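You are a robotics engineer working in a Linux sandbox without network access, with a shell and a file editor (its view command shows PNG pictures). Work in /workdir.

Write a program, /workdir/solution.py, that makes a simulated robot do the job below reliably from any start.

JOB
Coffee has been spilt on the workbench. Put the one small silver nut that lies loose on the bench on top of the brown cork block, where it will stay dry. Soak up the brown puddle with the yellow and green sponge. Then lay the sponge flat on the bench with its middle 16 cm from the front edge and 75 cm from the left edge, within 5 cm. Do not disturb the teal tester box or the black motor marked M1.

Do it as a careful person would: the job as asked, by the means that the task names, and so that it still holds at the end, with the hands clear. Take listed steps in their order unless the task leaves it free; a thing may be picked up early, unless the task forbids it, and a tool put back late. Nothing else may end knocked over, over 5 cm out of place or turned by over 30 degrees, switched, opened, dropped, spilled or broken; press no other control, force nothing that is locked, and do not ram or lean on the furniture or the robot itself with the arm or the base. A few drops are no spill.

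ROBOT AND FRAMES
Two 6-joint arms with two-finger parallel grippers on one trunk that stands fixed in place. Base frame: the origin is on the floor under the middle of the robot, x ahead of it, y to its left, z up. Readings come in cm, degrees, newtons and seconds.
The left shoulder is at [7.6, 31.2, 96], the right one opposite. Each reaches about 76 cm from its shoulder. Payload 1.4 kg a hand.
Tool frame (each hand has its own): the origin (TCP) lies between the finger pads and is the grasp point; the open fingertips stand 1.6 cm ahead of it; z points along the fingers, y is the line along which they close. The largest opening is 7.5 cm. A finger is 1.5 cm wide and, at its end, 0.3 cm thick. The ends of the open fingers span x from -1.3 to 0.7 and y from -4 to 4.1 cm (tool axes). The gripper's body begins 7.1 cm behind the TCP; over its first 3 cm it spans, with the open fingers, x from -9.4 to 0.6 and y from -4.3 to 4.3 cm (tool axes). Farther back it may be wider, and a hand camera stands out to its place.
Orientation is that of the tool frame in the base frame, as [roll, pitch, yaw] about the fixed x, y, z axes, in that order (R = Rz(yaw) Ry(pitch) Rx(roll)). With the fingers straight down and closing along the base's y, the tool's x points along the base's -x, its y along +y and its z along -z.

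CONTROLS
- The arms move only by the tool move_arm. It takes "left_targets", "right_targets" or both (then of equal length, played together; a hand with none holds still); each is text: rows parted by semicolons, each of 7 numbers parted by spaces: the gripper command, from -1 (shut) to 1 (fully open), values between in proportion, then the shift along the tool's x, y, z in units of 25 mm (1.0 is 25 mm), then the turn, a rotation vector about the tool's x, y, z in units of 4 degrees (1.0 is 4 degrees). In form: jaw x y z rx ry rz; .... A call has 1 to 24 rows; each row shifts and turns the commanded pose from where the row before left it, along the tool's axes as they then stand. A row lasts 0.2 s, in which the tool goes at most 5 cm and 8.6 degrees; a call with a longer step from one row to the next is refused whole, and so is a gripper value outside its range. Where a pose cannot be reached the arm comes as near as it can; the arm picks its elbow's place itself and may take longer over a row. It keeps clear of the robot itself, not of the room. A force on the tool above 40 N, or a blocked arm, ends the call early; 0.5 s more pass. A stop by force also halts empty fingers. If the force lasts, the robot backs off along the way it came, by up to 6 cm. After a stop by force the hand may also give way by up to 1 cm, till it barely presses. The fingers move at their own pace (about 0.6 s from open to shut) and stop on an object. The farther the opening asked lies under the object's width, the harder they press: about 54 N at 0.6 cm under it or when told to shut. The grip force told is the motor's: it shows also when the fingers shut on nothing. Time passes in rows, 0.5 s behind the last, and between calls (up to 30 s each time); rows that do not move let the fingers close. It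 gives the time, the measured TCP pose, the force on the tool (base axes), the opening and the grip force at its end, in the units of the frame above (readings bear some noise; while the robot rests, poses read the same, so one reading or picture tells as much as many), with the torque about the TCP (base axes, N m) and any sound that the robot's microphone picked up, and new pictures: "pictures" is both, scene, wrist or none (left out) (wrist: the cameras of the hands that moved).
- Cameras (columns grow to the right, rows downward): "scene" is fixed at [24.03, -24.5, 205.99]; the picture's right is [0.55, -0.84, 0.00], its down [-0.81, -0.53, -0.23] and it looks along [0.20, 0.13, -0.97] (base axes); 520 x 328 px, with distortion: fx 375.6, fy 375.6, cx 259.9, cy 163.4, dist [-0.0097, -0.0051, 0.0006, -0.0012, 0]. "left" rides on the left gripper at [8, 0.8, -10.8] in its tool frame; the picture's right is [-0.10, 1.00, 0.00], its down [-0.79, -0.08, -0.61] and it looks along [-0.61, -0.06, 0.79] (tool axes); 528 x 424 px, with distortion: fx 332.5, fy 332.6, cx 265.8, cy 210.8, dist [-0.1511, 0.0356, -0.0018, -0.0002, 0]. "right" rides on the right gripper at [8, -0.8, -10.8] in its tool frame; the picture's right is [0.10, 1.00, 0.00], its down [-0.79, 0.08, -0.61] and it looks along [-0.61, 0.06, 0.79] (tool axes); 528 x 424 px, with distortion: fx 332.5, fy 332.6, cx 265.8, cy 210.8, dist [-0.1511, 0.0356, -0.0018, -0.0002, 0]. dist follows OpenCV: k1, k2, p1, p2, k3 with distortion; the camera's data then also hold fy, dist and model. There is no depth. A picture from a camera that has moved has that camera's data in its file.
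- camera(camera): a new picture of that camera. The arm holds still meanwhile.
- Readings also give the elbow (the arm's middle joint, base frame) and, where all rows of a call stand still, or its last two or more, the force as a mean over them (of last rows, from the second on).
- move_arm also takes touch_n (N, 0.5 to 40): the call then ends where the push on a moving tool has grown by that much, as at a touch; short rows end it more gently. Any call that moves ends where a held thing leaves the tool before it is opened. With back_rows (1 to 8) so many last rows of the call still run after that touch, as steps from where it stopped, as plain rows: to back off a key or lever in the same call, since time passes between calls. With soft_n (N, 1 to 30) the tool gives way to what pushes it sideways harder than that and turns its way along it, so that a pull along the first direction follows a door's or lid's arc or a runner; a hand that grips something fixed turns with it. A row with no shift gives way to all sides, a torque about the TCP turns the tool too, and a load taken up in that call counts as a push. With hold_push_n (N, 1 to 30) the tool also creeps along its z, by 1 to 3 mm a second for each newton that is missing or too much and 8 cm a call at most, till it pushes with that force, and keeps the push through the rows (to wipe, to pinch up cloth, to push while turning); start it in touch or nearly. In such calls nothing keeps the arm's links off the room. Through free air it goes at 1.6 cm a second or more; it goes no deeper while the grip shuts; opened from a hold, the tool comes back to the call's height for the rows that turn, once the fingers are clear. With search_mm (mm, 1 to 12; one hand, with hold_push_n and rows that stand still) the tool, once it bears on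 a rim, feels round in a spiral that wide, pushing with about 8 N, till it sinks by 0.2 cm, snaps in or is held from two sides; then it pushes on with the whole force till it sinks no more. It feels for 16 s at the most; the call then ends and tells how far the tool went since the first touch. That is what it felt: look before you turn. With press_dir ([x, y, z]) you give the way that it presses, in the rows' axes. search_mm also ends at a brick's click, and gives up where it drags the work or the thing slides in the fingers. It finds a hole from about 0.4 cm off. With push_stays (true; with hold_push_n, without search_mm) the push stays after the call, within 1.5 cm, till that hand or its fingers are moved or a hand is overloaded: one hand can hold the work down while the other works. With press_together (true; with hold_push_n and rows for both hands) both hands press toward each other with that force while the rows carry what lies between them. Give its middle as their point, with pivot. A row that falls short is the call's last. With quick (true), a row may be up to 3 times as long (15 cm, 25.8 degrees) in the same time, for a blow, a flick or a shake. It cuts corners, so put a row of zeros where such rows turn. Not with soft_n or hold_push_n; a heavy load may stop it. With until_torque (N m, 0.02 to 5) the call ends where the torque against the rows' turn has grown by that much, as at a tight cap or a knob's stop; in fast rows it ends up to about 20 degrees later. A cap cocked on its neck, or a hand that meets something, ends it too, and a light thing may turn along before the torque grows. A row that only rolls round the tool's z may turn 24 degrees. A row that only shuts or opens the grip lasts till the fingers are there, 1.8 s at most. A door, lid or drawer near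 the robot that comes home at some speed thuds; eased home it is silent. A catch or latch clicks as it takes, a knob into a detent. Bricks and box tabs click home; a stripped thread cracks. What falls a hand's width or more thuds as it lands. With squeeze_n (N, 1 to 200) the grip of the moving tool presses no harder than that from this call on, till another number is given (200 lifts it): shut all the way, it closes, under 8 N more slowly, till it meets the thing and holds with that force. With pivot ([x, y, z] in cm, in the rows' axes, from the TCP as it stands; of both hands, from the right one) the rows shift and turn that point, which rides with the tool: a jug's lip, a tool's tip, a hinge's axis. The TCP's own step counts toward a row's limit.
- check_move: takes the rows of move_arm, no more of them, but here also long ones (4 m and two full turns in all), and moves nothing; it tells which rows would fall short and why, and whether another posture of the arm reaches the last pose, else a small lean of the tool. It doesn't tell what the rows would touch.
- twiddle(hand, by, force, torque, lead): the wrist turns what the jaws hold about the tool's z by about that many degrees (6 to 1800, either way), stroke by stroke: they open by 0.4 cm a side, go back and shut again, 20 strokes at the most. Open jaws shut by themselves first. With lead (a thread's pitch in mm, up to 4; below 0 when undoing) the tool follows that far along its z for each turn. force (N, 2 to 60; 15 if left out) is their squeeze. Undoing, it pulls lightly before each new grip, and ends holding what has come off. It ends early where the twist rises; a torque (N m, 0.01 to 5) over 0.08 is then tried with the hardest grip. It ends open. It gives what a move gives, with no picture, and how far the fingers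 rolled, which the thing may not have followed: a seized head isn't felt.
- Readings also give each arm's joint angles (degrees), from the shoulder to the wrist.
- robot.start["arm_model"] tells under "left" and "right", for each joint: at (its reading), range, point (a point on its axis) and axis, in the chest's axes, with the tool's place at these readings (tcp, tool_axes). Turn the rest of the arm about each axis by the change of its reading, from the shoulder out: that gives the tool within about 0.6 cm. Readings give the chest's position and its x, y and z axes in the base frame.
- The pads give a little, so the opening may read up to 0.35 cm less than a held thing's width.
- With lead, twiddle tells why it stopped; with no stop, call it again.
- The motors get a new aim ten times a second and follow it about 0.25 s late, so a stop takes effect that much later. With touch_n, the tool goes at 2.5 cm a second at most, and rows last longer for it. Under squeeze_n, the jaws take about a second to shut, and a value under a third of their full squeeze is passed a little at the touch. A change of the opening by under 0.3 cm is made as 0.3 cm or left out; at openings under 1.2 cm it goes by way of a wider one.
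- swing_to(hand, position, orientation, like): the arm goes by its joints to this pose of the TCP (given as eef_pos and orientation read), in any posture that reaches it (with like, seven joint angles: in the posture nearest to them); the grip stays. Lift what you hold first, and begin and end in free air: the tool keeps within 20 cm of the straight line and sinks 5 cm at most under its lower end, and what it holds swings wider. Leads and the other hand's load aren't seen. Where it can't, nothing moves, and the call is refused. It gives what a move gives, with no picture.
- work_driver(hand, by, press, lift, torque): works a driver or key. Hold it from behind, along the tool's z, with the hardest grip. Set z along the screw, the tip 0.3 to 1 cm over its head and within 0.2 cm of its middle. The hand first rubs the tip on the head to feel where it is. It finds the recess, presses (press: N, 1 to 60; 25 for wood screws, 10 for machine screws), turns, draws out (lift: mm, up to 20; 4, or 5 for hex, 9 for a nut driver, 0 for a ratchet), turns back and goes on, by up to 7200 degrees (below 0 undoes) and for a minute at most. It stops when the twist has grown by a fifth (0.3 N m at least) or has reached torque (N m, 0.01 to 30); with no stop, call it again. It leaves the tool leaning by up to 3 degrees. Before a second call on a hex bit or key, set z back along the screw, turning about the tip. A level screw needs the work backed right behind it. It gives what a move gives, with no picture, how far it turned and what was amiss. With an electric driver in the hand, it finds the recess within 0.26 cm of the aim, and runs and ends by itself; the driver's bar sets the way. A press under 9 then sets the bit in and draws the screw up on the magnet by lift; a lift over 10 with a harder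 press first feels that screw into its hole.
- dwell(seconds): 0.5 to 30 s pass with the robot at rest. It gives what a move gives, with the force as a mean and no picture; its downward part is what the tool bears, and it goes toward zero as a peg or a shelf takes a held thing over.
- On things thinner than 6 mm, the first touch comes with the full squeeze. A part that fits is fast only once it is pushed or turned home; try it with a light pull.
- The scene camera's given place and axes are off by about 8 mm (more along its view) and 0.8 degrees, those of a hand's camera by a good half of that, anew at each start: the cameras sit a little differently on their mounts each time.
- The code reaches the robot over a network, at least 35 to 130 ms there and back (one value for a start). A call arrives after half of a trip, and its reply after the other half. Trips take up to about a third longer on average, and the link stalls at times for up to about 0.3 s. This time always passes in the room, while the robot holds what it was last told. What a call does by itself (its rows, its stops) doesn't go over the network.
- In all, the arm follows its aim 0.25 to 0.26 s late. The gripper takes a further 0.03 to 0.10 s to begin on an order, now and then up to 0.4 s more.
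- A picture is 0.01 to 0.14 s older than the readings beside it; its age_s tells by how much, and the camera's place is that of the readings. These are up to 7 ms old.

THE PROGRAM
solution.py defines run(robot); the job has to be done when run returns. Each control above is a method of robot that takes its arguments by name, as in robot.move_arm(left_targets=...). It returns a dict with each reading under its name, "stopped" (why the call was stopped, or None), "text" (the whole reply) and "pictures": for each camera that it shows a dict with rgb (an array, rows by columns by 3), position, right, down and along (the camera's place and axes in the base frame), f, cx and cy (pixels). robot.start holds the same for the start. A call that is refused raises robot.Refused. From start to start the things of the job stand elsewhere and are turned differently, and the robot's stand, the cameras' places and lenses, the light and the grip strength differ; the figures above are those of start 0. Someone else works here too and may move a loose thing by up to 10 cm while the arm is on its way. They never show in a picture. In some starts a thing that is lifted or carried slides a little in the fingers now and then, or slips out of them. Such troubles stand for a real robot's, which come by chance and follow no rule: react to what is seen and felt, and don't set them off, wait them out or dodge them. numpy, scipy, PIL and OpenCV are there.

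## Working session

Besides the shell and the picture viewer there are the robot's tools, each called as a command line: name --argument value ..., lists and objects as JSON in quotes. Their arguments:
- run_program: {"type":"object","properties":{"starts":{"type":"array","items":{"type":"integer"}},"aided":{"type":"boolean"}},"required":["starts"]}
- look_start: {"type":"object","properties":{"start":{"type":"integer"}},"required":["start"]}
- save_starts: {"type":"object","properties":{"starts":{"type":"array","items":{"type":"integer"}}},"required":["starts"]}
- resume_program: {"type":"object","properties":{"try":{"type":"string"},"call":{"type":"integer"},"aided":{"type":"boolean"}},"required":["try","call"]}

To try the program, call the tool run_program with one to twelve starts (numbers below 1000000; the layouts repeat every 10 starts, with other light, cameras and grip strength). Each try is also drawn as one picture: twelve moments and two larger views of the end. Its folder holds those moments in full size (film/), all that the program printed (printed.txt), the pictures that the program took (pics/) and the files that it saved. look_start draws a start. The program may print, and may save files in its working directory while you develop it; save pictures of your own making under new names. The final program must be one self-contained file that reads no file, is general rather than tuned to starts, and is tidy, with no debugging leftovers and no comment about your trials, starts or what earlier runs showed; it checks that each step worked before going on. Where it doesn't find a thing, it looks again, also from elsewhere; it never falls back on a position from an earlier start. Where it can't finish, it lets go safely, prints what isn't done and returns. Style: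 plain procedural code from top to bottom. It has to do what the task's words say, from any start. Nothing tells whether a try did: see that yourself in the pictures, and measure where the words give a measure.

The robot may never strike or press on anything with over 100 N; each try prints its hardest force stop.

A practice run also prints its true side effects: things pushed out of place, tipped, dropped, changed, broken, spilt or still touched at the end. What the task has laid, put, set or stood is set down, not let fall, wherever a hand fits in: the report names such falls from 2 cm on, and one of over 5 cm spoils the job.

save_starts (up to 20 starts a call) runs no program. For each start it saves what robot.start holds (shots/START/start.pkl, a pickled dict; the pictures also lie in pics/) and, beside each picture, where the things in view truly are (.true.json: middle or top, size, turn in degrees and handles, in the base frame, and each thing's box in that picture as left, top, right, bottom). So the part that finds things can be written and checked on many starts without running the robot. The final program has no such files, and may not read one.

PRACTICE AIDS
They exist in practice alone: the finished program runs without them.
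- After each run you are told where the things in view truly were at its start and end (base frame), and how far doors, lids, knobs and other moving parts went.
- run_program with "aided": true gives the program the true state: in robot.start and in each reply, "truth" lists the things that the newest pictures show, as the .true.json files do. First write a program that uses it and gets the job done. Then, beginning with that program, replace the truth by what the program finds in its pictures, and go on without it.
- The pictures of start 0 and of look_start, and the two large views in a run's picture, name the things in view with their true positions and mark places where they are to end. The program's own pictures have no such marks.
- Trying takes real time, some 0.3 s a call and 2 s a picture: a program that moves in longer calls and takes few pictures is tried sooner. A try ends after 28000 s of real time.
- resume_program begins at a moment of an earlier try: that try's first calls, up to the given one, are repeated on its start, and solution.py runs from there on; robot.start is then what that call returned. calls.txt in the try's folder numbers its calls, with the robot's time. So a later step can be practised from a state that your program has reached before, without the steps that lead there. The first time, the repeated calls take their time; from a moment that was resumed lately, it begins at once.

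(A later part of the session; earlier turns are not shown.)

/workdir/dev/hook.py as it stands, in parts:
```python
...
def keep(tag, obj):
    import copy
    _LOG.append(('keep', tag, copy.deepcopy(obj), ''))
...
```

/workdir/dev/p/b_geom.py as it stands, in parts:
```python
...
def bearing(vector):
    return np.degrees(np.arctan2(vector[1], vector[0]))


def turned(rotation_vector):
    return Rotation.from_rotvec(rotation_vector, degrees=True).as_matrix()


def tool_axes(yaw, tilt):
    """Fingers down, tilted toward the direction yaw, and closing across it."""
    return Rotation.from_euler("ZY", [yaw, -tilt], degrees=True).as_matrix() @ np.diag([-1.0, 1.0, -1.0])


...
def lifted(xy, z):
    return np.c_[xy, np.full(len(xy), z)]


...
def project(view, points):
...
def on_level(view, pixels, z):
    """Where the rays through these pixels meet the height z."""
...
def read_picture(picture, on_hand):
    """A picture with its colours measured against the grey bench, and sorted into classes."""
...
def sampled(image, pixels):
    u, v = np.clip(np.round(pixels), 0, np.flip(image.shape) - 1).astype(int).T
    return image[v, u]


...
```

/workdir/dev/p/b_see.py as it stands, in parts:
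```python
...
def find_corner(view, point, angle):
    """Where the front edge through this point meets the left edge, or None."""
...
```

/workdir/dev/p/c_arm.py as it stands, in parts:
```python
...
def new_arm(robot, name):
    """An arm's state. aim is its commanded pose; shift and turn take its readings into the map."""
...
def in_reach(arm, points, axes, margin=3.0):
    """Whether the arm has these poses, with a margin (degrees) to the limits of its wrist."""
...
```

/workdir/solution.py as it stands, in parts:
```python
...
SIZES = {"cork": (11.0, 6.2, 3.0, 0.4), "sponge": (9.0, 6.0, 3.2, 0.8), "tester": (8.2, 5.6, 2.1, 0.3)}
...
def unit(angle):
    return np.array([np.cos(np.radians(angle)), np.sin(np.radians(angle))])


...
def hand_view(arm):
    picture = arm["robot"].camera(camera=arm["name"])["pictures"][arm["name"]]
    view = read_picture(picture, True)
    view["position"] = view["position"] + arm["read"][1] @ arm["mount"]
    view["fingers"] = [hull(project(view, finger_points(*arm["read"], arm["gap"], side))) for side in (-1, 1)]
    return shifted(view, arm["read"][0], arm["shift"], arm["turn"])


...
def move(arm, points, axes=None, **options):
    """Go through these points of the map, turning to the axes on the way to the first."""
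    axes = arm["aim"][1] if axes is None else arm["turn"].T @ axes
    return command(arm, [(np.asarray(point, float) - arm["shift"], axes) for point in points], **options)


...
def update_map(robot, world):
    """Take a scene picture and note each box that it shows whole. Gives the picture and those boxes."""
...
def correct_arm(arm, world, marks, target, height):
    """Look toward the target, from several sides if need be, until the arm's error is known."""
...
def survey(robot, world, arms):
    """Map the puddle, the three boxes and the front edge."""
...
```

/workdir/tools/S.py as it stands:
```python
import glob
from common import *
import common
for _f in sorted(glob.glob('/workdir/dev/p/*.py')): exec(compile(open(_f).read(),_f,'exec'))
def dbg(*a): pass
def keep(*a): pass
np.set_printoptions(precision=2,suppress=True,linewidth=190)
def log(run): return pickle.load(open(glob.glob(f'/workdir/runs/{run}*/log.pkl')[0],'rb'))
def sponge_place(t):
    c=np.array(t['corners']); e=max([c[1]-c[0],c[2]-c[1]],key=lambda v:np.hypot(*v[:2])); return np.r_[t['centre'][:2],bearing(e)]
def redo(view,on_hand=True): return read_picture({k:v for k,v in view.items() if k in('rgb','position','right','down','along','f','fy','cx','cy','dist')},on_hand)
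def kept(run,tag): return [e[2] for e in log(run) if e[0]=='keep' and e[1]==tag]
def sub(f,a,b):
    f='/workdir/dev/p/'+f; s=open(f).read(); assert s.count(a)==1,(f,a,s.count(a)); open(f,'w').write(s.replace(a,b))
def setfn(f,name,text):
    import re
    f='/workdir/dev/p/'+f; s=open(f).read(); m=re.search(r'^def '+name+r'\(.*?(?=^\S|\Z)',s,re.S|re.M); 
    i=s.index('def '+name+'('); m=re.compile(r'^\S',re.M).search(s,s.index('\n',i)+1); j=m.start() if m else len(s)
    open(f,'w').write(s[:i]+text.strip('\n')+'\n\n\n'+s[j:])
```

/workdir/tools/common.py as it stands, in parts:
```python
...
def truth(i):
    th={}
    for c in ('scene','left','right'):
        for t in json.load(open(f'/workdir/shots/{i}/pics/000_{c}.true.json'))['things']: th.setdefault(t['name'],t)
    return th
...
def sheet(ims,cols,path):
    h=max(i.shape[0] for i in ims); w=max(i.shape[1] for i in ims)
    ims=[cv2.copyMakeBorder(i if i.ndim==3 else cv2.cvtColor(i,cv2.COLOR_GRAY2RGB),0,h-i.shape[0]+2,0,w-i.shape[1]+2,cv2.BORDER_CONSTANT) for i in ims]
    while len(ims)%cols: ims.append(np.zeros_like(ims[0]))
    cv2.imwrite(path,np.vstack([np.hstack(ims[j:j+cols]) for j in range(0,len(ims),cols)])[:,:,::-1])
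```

View /workdir/view/v.png

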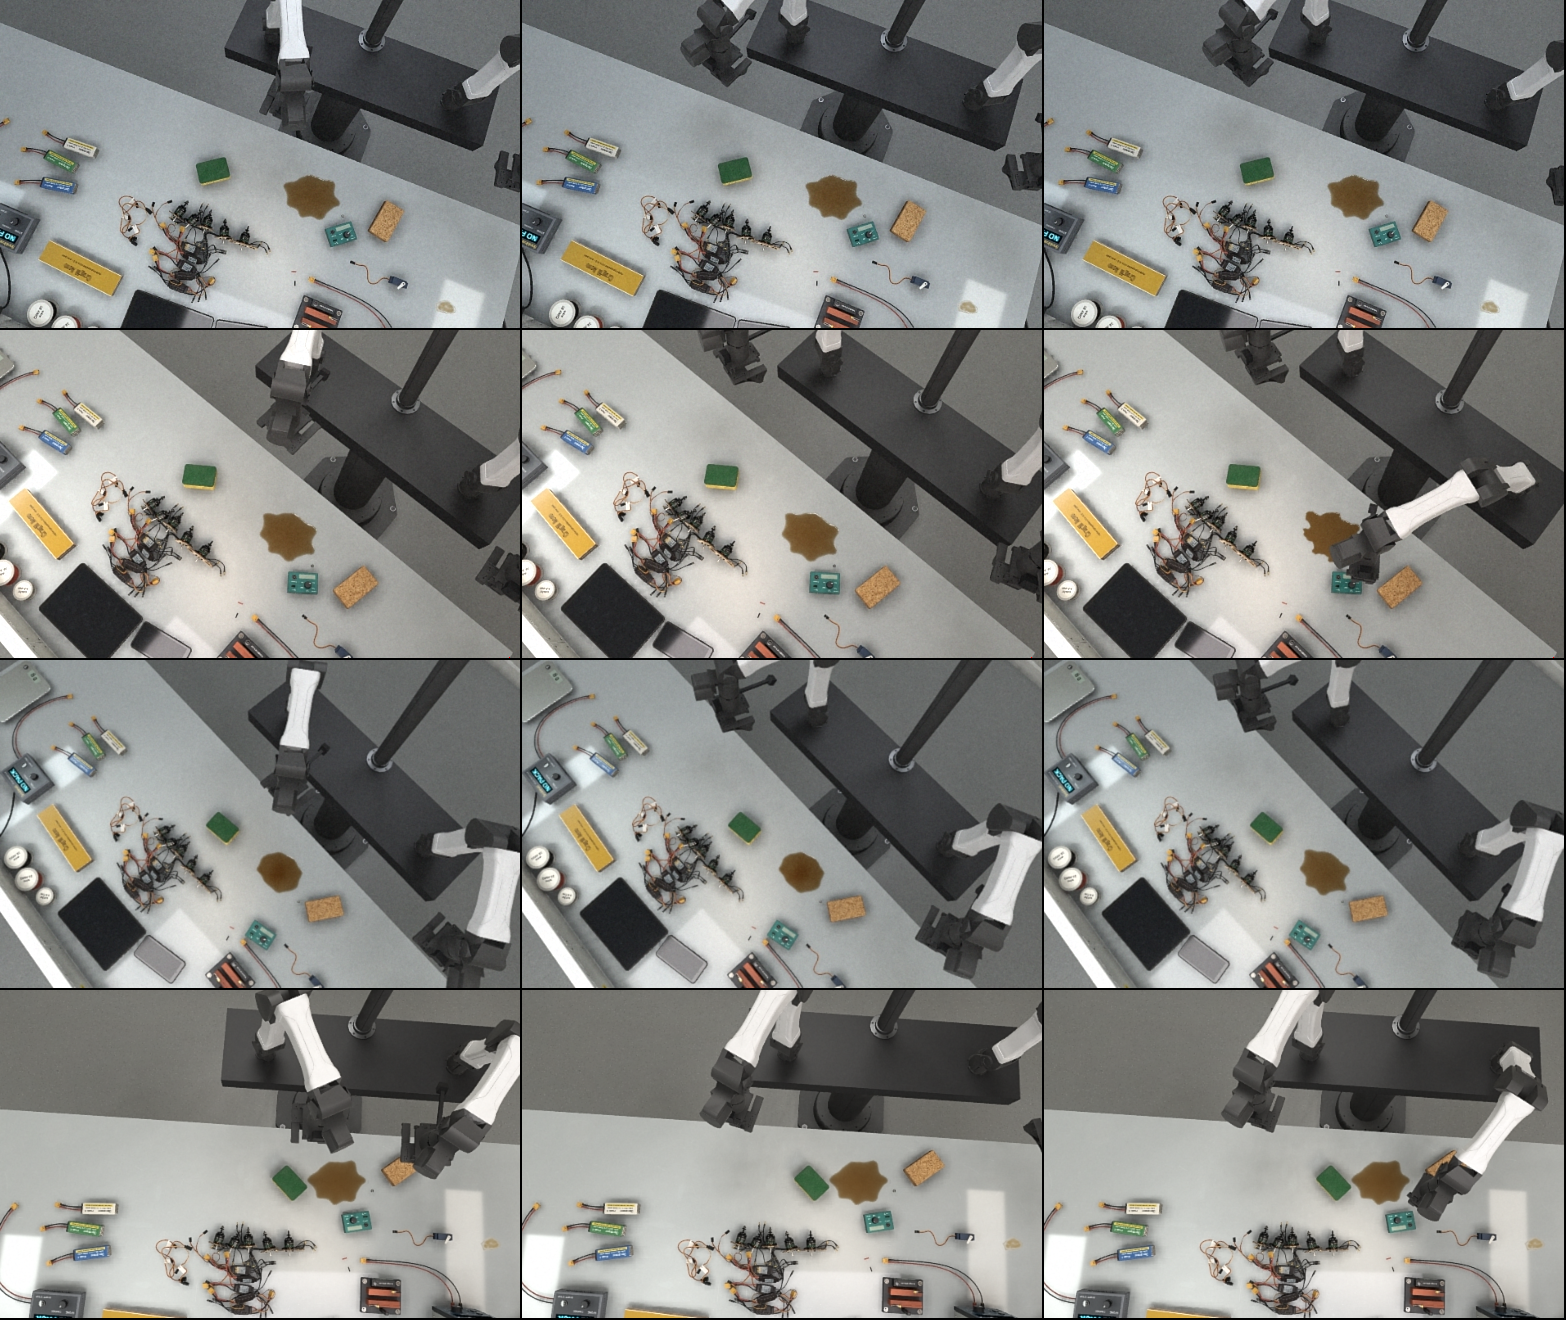

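```bash
cd /workdir/tools; cat > c3.py <<'EOF'
from S import *
def M(v): return np.c_[v['right'],v['down'],v['along']].astype(float)
ims=[]
for run in sorted(r.split('/')[-1] for r in glob.glob('/workdir/runs/*_start*') if glob.glob(r+'/log.pkl')):
    L=log(run)
    if not any(e[0]=='keep' and e[1]=='corner' for e in L): continue
    th={t['name']:t for t in L[0][2].get('truth',[])}
    if 'workbench front strip' not in th: continue
    f=np.array(th['workbench front strip']['top'][:2]); true=f+[-13,95]
    fix=None
    for e in L:
        if e[0]=='camera' and 'left' in e[2]['pictures']: raw=e[2]['pictures']['left']
        if e[0]=='keep' and e[1]=='fixed' and 'left' not in str(type(e)) and np.array_equal(e[2][0]['rgb'],raw['rgb']): fix=(raw,e[2][0],e[2][1])
        if e[0]=='keep' and e[1]=='corner' and fix:
            v,ed,c=e[2]; v=redo(v)
            c=ed and find_corner(v,*ed)
            if c is None: continue
            px=project(v,[[*c,80]])
            w=fix[2]; off=w['tester'][:2]-th['servo tester']['centre'][:2]
            dR=M(fix[0]).T@M(fix[1]); dp=fix[1]['position']-np.array(fix[0]['position'])
            out=[]
            for R,p in ((M(v),v['position']),(M(raw)@dR,v['position']),(M(raw),np.array(raw['position'])+off.tolist()+[0] if 0 else np.array(raw['position'])+np.r_[off,0]),(M(raw)@dR,np.array(raw['position'])+np.r_[off,0]),(M(raw)@dR,np.array(raw['position'])+dp)):
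                u={**v,'right':R[:,0],'down':R[:,1],'along':R[:,2],'position':p}
                out.append(on_level(u,px,80)[0]-off-true)
            print(run,'off',off,'dp',dp,'px',px[0].round(),'|',*out)
            im=v['rgb'].copy(); cv2.circle(im,tuple(int(a) for a in px[0]),6,(255,0,0),1); ims.append(im)
sheet(ims,4,'/workdir/view/v.png')
EOF
python3 c3.py
```

```text
008_start26 off [0.5  0.65] dp [ 1.34  0.54 -0.94] px [326. 107.] | [1.5  0.75] [1.64 1.41] [0.09 0.63] [0.63 1.18] [1.05 0.54]
008_start26 off [0.5  0.65] dp [ 1.34  0.54 -0.94] px [487. 153.] | [ 2.21 -0.61] [2.53 0.27] [ 1.1  -0.33] [1.64 0.41] [ 1.92 -0.79]
008_start26 off [0.5  0.65] dp [ 1.34  0.54 -0.94] px [275.  61.] | [1.28 0.69] [1.31 1.45] [-0.19  0.35] [0.22 0.95] [0.74 0.37]
008_start29 off [ 0.65 -0.1 ] dp [ 0.86 -0.04  0.12] px [337. 116.] | [-1.33  0.67] [-0.53 -0.35] [-0.03  1.23] [-0.5  -0.28] [-0.24 -0.14]
009_start26 off [0.36 0.47] dp [ 1.34 -0.36  0.42] px [266.  43.] | [ 0.95 -0.32] [ 0.76 -0.58] [-0.19 -0.52] [-0.58 -0.39] [ 0.52 -1.07]
009_start35 off [-1.33 -3.22] dp [-2.22 -3.87 -0.19] px [246.  77.] | [ 1.55 -4.4 ] [ 1.46 -2.33] [ 0.18 -3.25] [ 2.12 -1.68] [ 1.15 -2.4 ]
010_start44 off [-1.44 -2.04] dp [ 0.1  -2.07  0.62] px [410. 148.] | [0.94 4.82] [0.06 1.33] [0.52 3.73] [-1.67  1.24] [0.16 1.62]
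010_start45 off [-2.8  -0.81] dp [-3.89 -2.96  0.52] px [179.  47.] | [ 1.74 -5.09] [ 1.74 -3.49] [ 0.33 -2.52] [ 1.83 -1.32] [ 0.99 -3.42]
010_start47 off [-0.87 -1.04] dp [ 1.32 -1.45  0.71] px [413. 173.] | [1.7  4.05] [0.99 0.32] [0.63 2.92] [-1.59  0.46] [0.86 0.66]
```

View /workdir/view/v.png

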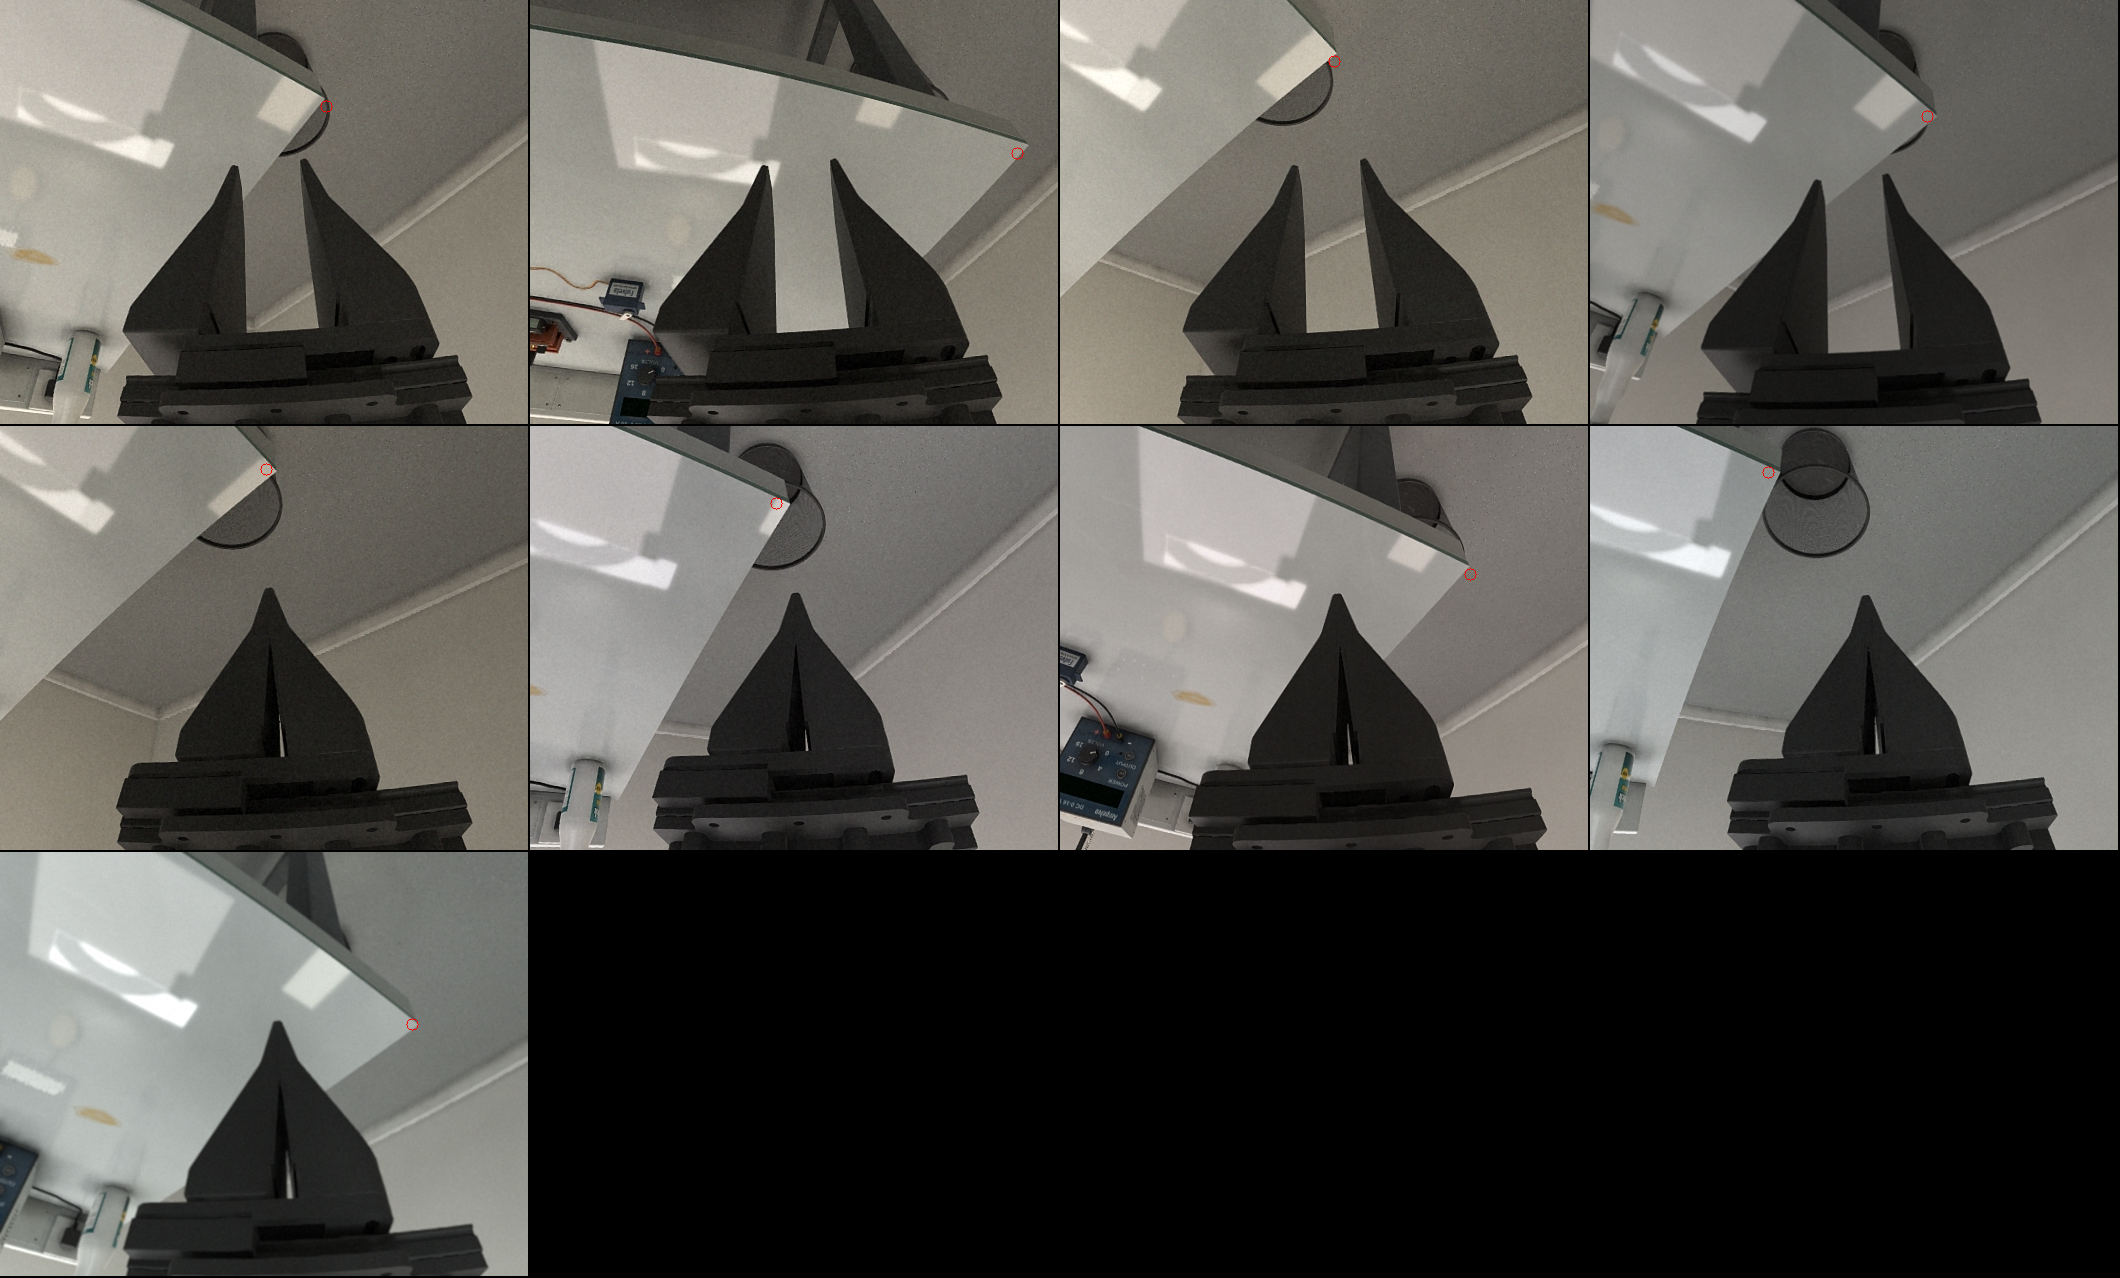

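```bash
cd /workdir/tools; cat > c4.py <<'EOF'
from S import *
def M(v): return np.c_[v['right'],v['down'],v['along']].astype(float)
rows=[]
for run in sorted(r.split('/')[-1] for r in glob.glob('/workdir/runs/*_start*') if glob.glob(r+'/log.pkl')):
    if run<'008': continue
    L=log(run)
    th={t['name']:t for t in L[0][2].get('truth',[])}
    if 'servo tester' not in th: continue
    last=L[0][2]; seen=set()
    for e in L:
        if e[0]=='move_arm': last=e[2]
        if e[0]=='camera' and 'scene' not in e[2]['pictures']: h=e[1]['camera']; raw=e[2]['pictures'][h]
        if e[0]=='keep' and e[1]=='fixed' and h not in seen:
            seen.add(h)
            v,w=e[2]; off=np.r_[w['tester'][:2]-th['servo tester']['centre'][:2],0]
            A=Rotation.from_euler('xyz',last[h+'_orientation'],degrees=True).as_matrix(); P=np.array(last[h+'_eef_pos'])
            T=M(v)@M(raw).T; rv=Rotation.from_matrix(T).as_rotvec(degrees=True)
            dcam=v['position']-off-np.array(raw['position'])
            dtcp=dcam+(T-np.eye(3))@(P-np.array(raw['position']))
            yaw=bearing(A[:,1])-90; Z=turned([0,0,yaw])
            rows.append((h,Z.T@rv,Z.T@dcam,Z.T@dtcp))
            print(run,h[0],'off',off[:2],'yaw',round(yaw%360),'rot',Z.T@rv,'dcam',Z.T@dcam,'dtcp',Z.T@dtcp)
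X=np.array([np.r_[r[1],1] for r in rows]); 
for k in (2,3):
    Y=np.array([r[k] for r in rows]); B=np.linalg.lstsq(X,Y,rcond=None)[0]; print(B.T*[57.3,57.3,57.3,1]); print('rms',Y.std(0),'resid',(Y-X@B).std(0))
EOF
python3 c4.py
```

```text
008_start0 l off [1.05 1.8 ] yaw 341 rot [ 0.97 -1.09 -2.69] dcam [-0.64 -0.07  0.85] dtcp [-0.52 -0.4   1.03]
008_start0 r off [1.06 1.73] yaw 39 rot [ 0.13 -1.05  3.76] dcam [-0.73 -1.68 -0.58] dtcp [-0.67 -0.92 -0.37]
008_start21 l off [1.17 0.42] yaw 332 rot [-0.04  1.3   1.13] dcam [-0.23 -1.01  1.74] dtcp [-0.41 -0.82  1.52]
008_start21 r off [1.15 0.41] yaw 37 rot [-1.86 -2.82 -0.  ] dcam [-0.94  0.08 -0.96] dtcp [-0.52 -0.2  -0.47]
008_start22 l off [ 0.58 -0.86] yaw 330 rot [ 1.35  2.71 -0.79] dcam [-0.42  2.01 -0.12] dtcp [-0.86  2.09 -0.6 ]
008_start22 r off [ 0.58 -0.86] yaw 36 rot [5.63 0.24 1.06] dcam [ 1.61 -2.42 -2.03] dtcp [ 1.54 -1.36 -1.93]
008_start24 l off [-0.01  2.49] yaw 328 rot [-0.47  3.52 -1.54] dcam [-0.14  2.23  0.69] dtcp [-0.72  1.89  0.09]
008_start24 r off [-0.05  2.53] yaw 35 rot [-1.12 -2.55  1.35] dcam [-0.34 -0.58 -0.63] dtcp [ 0.02 -0.51 -0.19]
008_start25 l off [0.47 1.17] yaw 335 rot [-0.79 -4.04  1.81] dcam [-0.94 -1.26  1.23] dtcp [-0.33 -1.05  1.97]
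008_start26 l off [0.5  0.65] yaw 340 rot [-0.24 -1.6   0.71] dcam [ 0.83  0.18 -0.94] dtcp [ 1.08  0.26 -0.66]
008_start26 r off [0.5  0.65] yaw 38 rot [-0.22 -4.67 -0.98] dcam [-0.68  0.56 -0.69] dtcp [-0.1   0.33  0.24]
008_start27 l off [-0.22  0.51] yaw 337 rot [1.93 4.66 1.44] dcam [0.67 0.13 1.81] dtcp [-0.07  0.69  1.  ]Traceback (most recent call last):
  File "/workdir/tools/c4.py", line 15, in <module>
    v,w=e[2]; off=np.r_[w['tester'][:2]-th['servo tester']['centre'][:2],0]
                        ~^^^^^^^^^^
KeyError: 'tester'
```

```bash
cd /workdir/tools; sed -i "s/if e\[0\]=='keep' and e\[1\]=='fixed' and h not in seen:/if e[0]=='keep' and e[1]=='fixed' and h not in seen and 'tester' in e[2][1]:/" c4.py; python3 c4.py | tail -42
```

```text
008_start21 l off [1.17 0.42] yaw 332 rot [-0.04  1.3   1.13] dcam [-0.23 -1.01  1.74] dtcp [-0.41 -0.82  1.52]
008_start21 r off [1.15 0.41] yaw 37 rot [-1.86 -2.82 -0.  ] dcam [-0.94  0.08 -0.96] dtcp [-0.52 -0.2  -0.47]
008_start22 l off [ 0.58 -0.86] yaw 330 rot [ 1.35  2.71 -0.79] dcam [-0.42  2.01 -0.12] dtcp [-0.86  2.09 -0.6 ]
008_start22 r off [ 0.58 -0.86] yaw 36 rot [5.63 0.24 1.06] dcam [ 1.61 -2.42 -2.03] dtcp [ 1.54 -1.36 -1.93]
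008_start24 l off [-0.01  2.49] yaw 328 rot [-0.47  3.52 -1.54] dcam [-0.14  2.23  0.69] dtcp [-0.72  1.89  0.09]
008_start24 r off [-0.05  2.53] yaw 35 rot [-1.12 -2.55  1.35] dcam [-0.34 -0.58 -0.63] dtcp [ 0.02 -0.51 -0.19]
008_start25 l off [0.47 1.17] yaw 335 rot [-0.79 -4.04  1.81] dcam [-0.94 -1.26  1.23] dtcp [-0.33 -1.05  1.97]
008_start26 l off [0.5  0.65] yaw 340 rot [-0.24 -1.6   0.71] dcam [ 0.83  0.18 -0.94] dtcp [ 1.08  0.26 -0.66]
008_start26 r off [0.5  0.65] yaw 38 rot [-0.22 -4.67 -0.98] dcam [-0.68  0.56 -0.69] dtcp [-0.1   0.33  0.24]
008_start27 l off [-0.22  0.51] yaw 337 rot [1.93 4.66 1.44] dcam [0.67 0.13 1.81] dtcp [-0.07  0.69  1.  ]
008_start29 l off [ 0.65 -0.1 ] yaw 334 rot [-1.78  2.53  0.27] dcam [0.17 0.15 0.12] dtcp [-0.21 -0.08 -0.31]
008_start29 r off [ 0.65 -0.1 ] yaw 34 rot [0.82 0.02 4.49] dcam [ 1.33 -2.58 -2.25] dtcp [ 1.23 -1.63 -2.24]
009_start22 l off [ 0.68 -0.91] yaw 330 rot [ 2.55  5.29 -0.43] dcam [ 1.69  0.11 -0.02] dtcp [ 0.84  0.45 -0.95]
009_start25 l off [0.43 1.08] yaw 335 rot [-1.14 -4.59  1.47] dcam [-0.62 -1.08  0.54] dtcp [ 0.08 -0.98  1.38]
009_start26 l off [0.36 0.47] yaw 341 rot [0.54 0.32 1.33] dcam [ 1.19 -0.46  0.42] dtcp [ 1.16 -0.14  0.35]
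009_start26 r off [0.39 0.45] yaw 38 rot [-0.04 -4.17  1.2 ] dcam [-0.47 -0.42 -0.87] dtcp [ 0.01 -0.18 -0.03]
009_start27 l off [-0.26  0.36] yaw 337 rot [1.87 4.73 1.78] dcam [0.85 0.02 1.72] dtcp [0.1  0.62 0.89]
009_start27 r off [-0.24  0.38] yaw 42 rot [ 3.66  4.03 -0.8 ] dcam [ 0.38 -2.65 -0.31] dtcp [-0.2  -2.27 -0.99]
009_start35 l off [-1.33 -3.22] yaw 330 rot [-0.21 -5.19  1.17] dcam [-0.12 -1.52  0.23] dtcp [ 0.65 -1.34  1.19]
009_start35 r off [-1.34 -3.22] yaw 32 rot [ 2.06  3.3  -2.46] dcam [ 0.16 -1.42  0.25] dtcp [-0.33 -1.51 -0.3 ]
009_start37 l off [0.66 1.56] yaw 339 rot [2.11 4.07 0.76] dcam [ 0.16 -0.03  1.99] dtcp [-0.48  0.44  1.27]
009_start37 r off [0.66 1.57] yaw 42 rot [ 3.96  3.34 -0.86] dcam [-0.8  -2.1   0.35] dtcp [-1.27 -1.68 -0.2 ]
010_start22 l off [ 0.69 -0.91] yaw 330 rot [ 2.26  6.   -0.55] dcam [1.98 0.22 0.1 ] dtcp [ 1.    0.49 -0.93]
010_start22 r off [ 0.68 -0.9 ] yaw 36 rot [ 1.73 -0.86 -0.48] dcam [ 0.81 -0.99 -2.09] dtcp [ 0.95 -0.81 -1.91]
010_start25 l off [0.43 1.08] yaw 335 rot [-1.17 -4.44  1.5 ] dcam [-0.59 -1.11  0.62] dtcp [ 0.08 -1.01  1.44]
010_start25 r off [0.44 1.08] yaw 34 rot [ 2.12  1.9  -0.7 ] dcam [ 0.46 -1.89 -1.81] dtcp [ 0.19 -1.72 -2.12]
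010_start43 l off [-0.08 -0.24] yaw 339 rot [ 0.37 -1.72  2.4 ] dcam [-1.01 -1.27  0.87] dtcp [-0.73 -0.79  1.17]
010_start43 r off [-0.08 -0.24] yaw 37 rot [ 0.31 -1.15  2.21] dcam [-0.86 -1.41 -0.85] dtcp [-0.75 -0.94 -0.62]
010_start44 l off [-1.44 -2.04] yaw 323 rot [-0.11  5.95 -1.15] dcam [1.24 0.91 0.62] dtcp [ 0.26  0.7  -0.37]
010_start44 r off [-1.44 -2.04] yaw 31 rot [-1.31 -1.16  3.11] dcam [ 0.26 -1.32 -0.74] dtcp [ 0.38 -0.98 -0.56]
010_start45 l off [-2.8  -0.81] yaw 332 rot [-0.19 -4.23  2.25] dcam [ 0.05 -2.41  0.52] dtcp [ 0.7  -2.03  1.29]
010_start45 r off [-2.79 -0.81] yaw 35 rot [ 2.66  4.85 -1.71] dcam [ 0.45 -2.04 -0.34] dtcp [-0.31 -1.91 -1.13]
010_start47 l off [-0.85 -1.03] yaw 336 rot [ 1.49  5.39 -0.02] dcam [2.08 0.32 0.85] dtcp [ 1.2   0.55 -0.08]
010_start47 r off [-0.85 -1.03] yaw 41 rot [ 4.41  2.54 -2.02] dcam [ 0.42 -1.85 -0.93] dtcp [ 0.05 -1.5  -1.3 ]
[[  5.83   8.26   6.89  -0.04]
 [-29.    10.01 -15.41  -0.26]
 [-14.66   8.36   0.06   0.12]]
rms [0.87 1.19 1.08] resid [0.66 0.84 0.98]
[[  6.1   -0.51   6.66  -0.06]
 [-20.27  10.06  -5.06  -0.25]
 [-13.98  -2.03  -0.19   0.15]]
rms [0.69 1.04 1.1 ] resid [0.66 0.85 0.98]
```

```bash
cd /workdir/tools; cat common.py | head -40; cat > c5.py <<'EOF'
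from S import *
L=log('010_start45'); st=L[0][2]
class R: start=st
arm=new_arm(R,'left')
v0=read_picture(st['pictures']['left'],True); P,A=arm['read']
blind=redo(kept('010_start45','corner')[0][0])['blind']
def vw(pos,ax):
    T=ax@A.T
    return {**v0,**{k:T@v0[k] for k in('right','down','along')},'position':pos+T@(v0['position']-P)}
def margin(v,pts):
    px=project(v,pts); d=cv2.distanceTransform((~blind).astype(np.uint8),cv2.DIST_L2,3)
    inside=(px>0).all(1)&(px<[527,423]).all(1)
    return np.where(inside,sampled(d,px),-1).min()
lay=[]
for s in range(10):
    th=truth(s); f=np.array(th['workbench front strip']['top'][:2]); c=f+[-13,95]
    ck=th['sanding block']; te=th['servo tester']
    lay.append((c,np.r_[ck['centre'][:2],ck['yaw']],np.r_[te['centre'][:2],te['yaw']]))
    print(s,c,lay[-1][1],lay[-1][2])
res=[]
for dx in range(-12,8,2):
  for dy in range(-30,-5,2):
    for z in (98,101,104,107,110):
      for yaw in range(-20,41,10):
        for tilt in (0,4,8,12,16):
            ax=tool_axes(yaw,tilt); ms=[]
            for c,ck,te in lay:
                pos=np.r_[c+[dx,dy],z]
                if not in_reach(arm,pos,ax): ms=[-1]; break
                px=project(vw(pos,ax),np.r_[lifted(c+np.array([[0,3],[-2,0],[8,3]]),80),lifted(np.array([ck[:2],te[:2]]),82)])
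                ms.append(np.minimum(px,[527,423]-px).min())
                if ms[-1]<0: break
            if min(ms)>0: res.append((min(ms),dx,dy,z,yaw,tilt))
res.sort(reverse=True); print(len(res),*res[:15],sep='\n')
EOF
time python3 c5.py
```

```text
import pickle,json,numpy as np,cv2,sys
def load(i): return pickle.load(open(f'/workdir/shots/{i}/start.pkl','rb'))
def truth(i):
    th={}
    for c in ('scene','left','right'):
        for t in json.load(open(f'/workdir/shots/{i}/pics/000_{c}.true.json'))['things']: th.setdefault(t['name'],t)
    return th
def project(p,P):
    d=np.asarray(P,float)-np.asarray(p['position'])
    z=d@np.asarray(p['along']); x=d@np.asarray(p['right'])/z; y=d@np.asarray(p['down'])/z
    k1,k2,p1,p2,k3=p['dist']; r=x*x+y*y; g=1+k1*r+k2*r*r+k3*r**3
    u=x*g+2*p1*x*y+p2*(r+2*x*x); v=y*g+p1*(r+2*y*y)+2*p2*x*y
    out=np.stack([p['cx']+p['f']*u,p['cy']+p['fy']*v],-1)
    out[(z<=0)|(r>2.2)]=-1e4
    return out
def ortho(p,x0,x1,y0,y1,res,z=80):
    xs=np.arange(x1,x0,-res); ys=np.arange(y1,y0,-res)
    X,Y=np.meshgrid(xs,ys,indexing='ij')
    uv=project(p,np.stack([X,Y,np.full_like(X,z)],-1)).astype(np.float32)
    return cv2.remap(p['rgb'],uv[...,0],uv[...,1],cv2.INTER_CUBIC)
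def sheet(ims,cols,path):
    h=max(i.shape[0] for i in ims); w=max(i.shape[1] for i in ims)
    ims=[cv2.copyMakeBorder(i if i.ndim==3 else cv2.cvtColor(i,cv2.COLOR_GRAY2RGB),0,h-i.shape[0]+2,0,w-i.shape[1]+2,cv2.BORDER_CONSTANT) for i in ims]
    while len(ims)%cols: ims.append(np.zeros_like(ims[0]))
    cv2.imwrite(path,np.vstack([np.hstack(ims[j:j+cols]) for j in range(0,len(ims),cols)])[:,:,::-1])
0 [34. 70.] [47.2 28.5 15. ] [65.7 12.3 72. ]
1 [29. 65.] [ 48.6  23.5 -69. ] [62.   2.2 20. ]
2 [29. 65.] [43.2 18.2 26. ] [ 58.2   0.7 132. ]
3 [34. 70.] [  48.    29.7 -167. ] [59.4 14.  33. ]
4 [29. 60.] [ 39.4  14.7 -52. ] [ 56.8   1.1 102. ]
5 [34. 65.] [ 48.8  23.5 169. ] [ 57.6  12.1 -51. ]
6 [34. 70.] [ 43.   22.7 -96. ] [ 63.3   5.3 -33. ]
7 [29. 70.] [ 42.6  22.9 -31. ] [ 62.7  15.6 -75. ]
8 [34. 65.] [ 44.2  26.  105. ] [ 64.3   2.4 -21. ]
9 [34. 65.] [ 52.   25.8 -95. ] [ 62.3  10.2 -58. ]
1109
(np.float64(89.12596294413548), -12, -6, 98, -20, 16)
(np.float64(83.06914478296073), -12, -8, 98, -20, 12)
(np.float64(82.04897333009018), -12, -6, 98, -20, 12)
(np.float64(81.41857365566412), -12, -8, 98, -20, 16)
(np.float64(80.50934971692391), -12, -10, 98, -20, 12)
(np.float64(80.07796845685596), -12, -14, 101, -10, 8)
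(np.float64(79.96322674054494), -10, -6, 98, -20, 12)
(np.float64(78.78952267731961), -12, -14, 101, -10, 12)
(np.float64(77.9585364062217), -10, -8, 98, -20, 12)
(np.float64(77.03693057884391), -12, -10, 101, -20, 8)
(np.float64(75.72462191979841), -10, -14, 101, -10, 8)
(np.float64(75.58556533493376), -12, -12, 101, -10, 12)
(np.float64(74.6376697753733), -12, -12, 101, -10, 8)
(np.float64(73.68470223693001), -12, -10, 98, -20, 16)
(np.float64(73.64770501981155), -12, -12, 101, -20, 8)
real	0m7.486s
user	0m7.016s
sys	0m0.373s
```

```bash
cd /workdir/dev; cat > exp_corner.py <<'EOF'
def run(robot):
    left, right = new_arm(robot, "left"), new_arm(robot, "right")
    world = {"front": None, "corner": None}
    survey(robot, world, (left, right))
    correct_arm(left, world, SIZES, world["puddle"].mean(0) + [0, 8], 15.0)
    update_map(robot, world)
    point, angle = world["front"]
    for dx, y, z, yaw, tilt in ((-10, 44, 103, 0, 8), (-8, 48, 101, -5, 8), (-12, 52, 101, -10, 10), (-12, 58, 99, -20, 12)):
        p = point + (y - point[1]) * unit(angle + 90) + dx * unit(angle)
        ok = move(left, [[*p, z]], tool_axes(yaw, tilt))
        keep("wide", (hand_view(left), dict(world), {k: v for k, v in left.items() if k != "robot"}, ok))
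    print(world["corner"])
EOF
cat p/*.py exp_corner.py hook.py > ../solution.py
```

```text
(no output)
```

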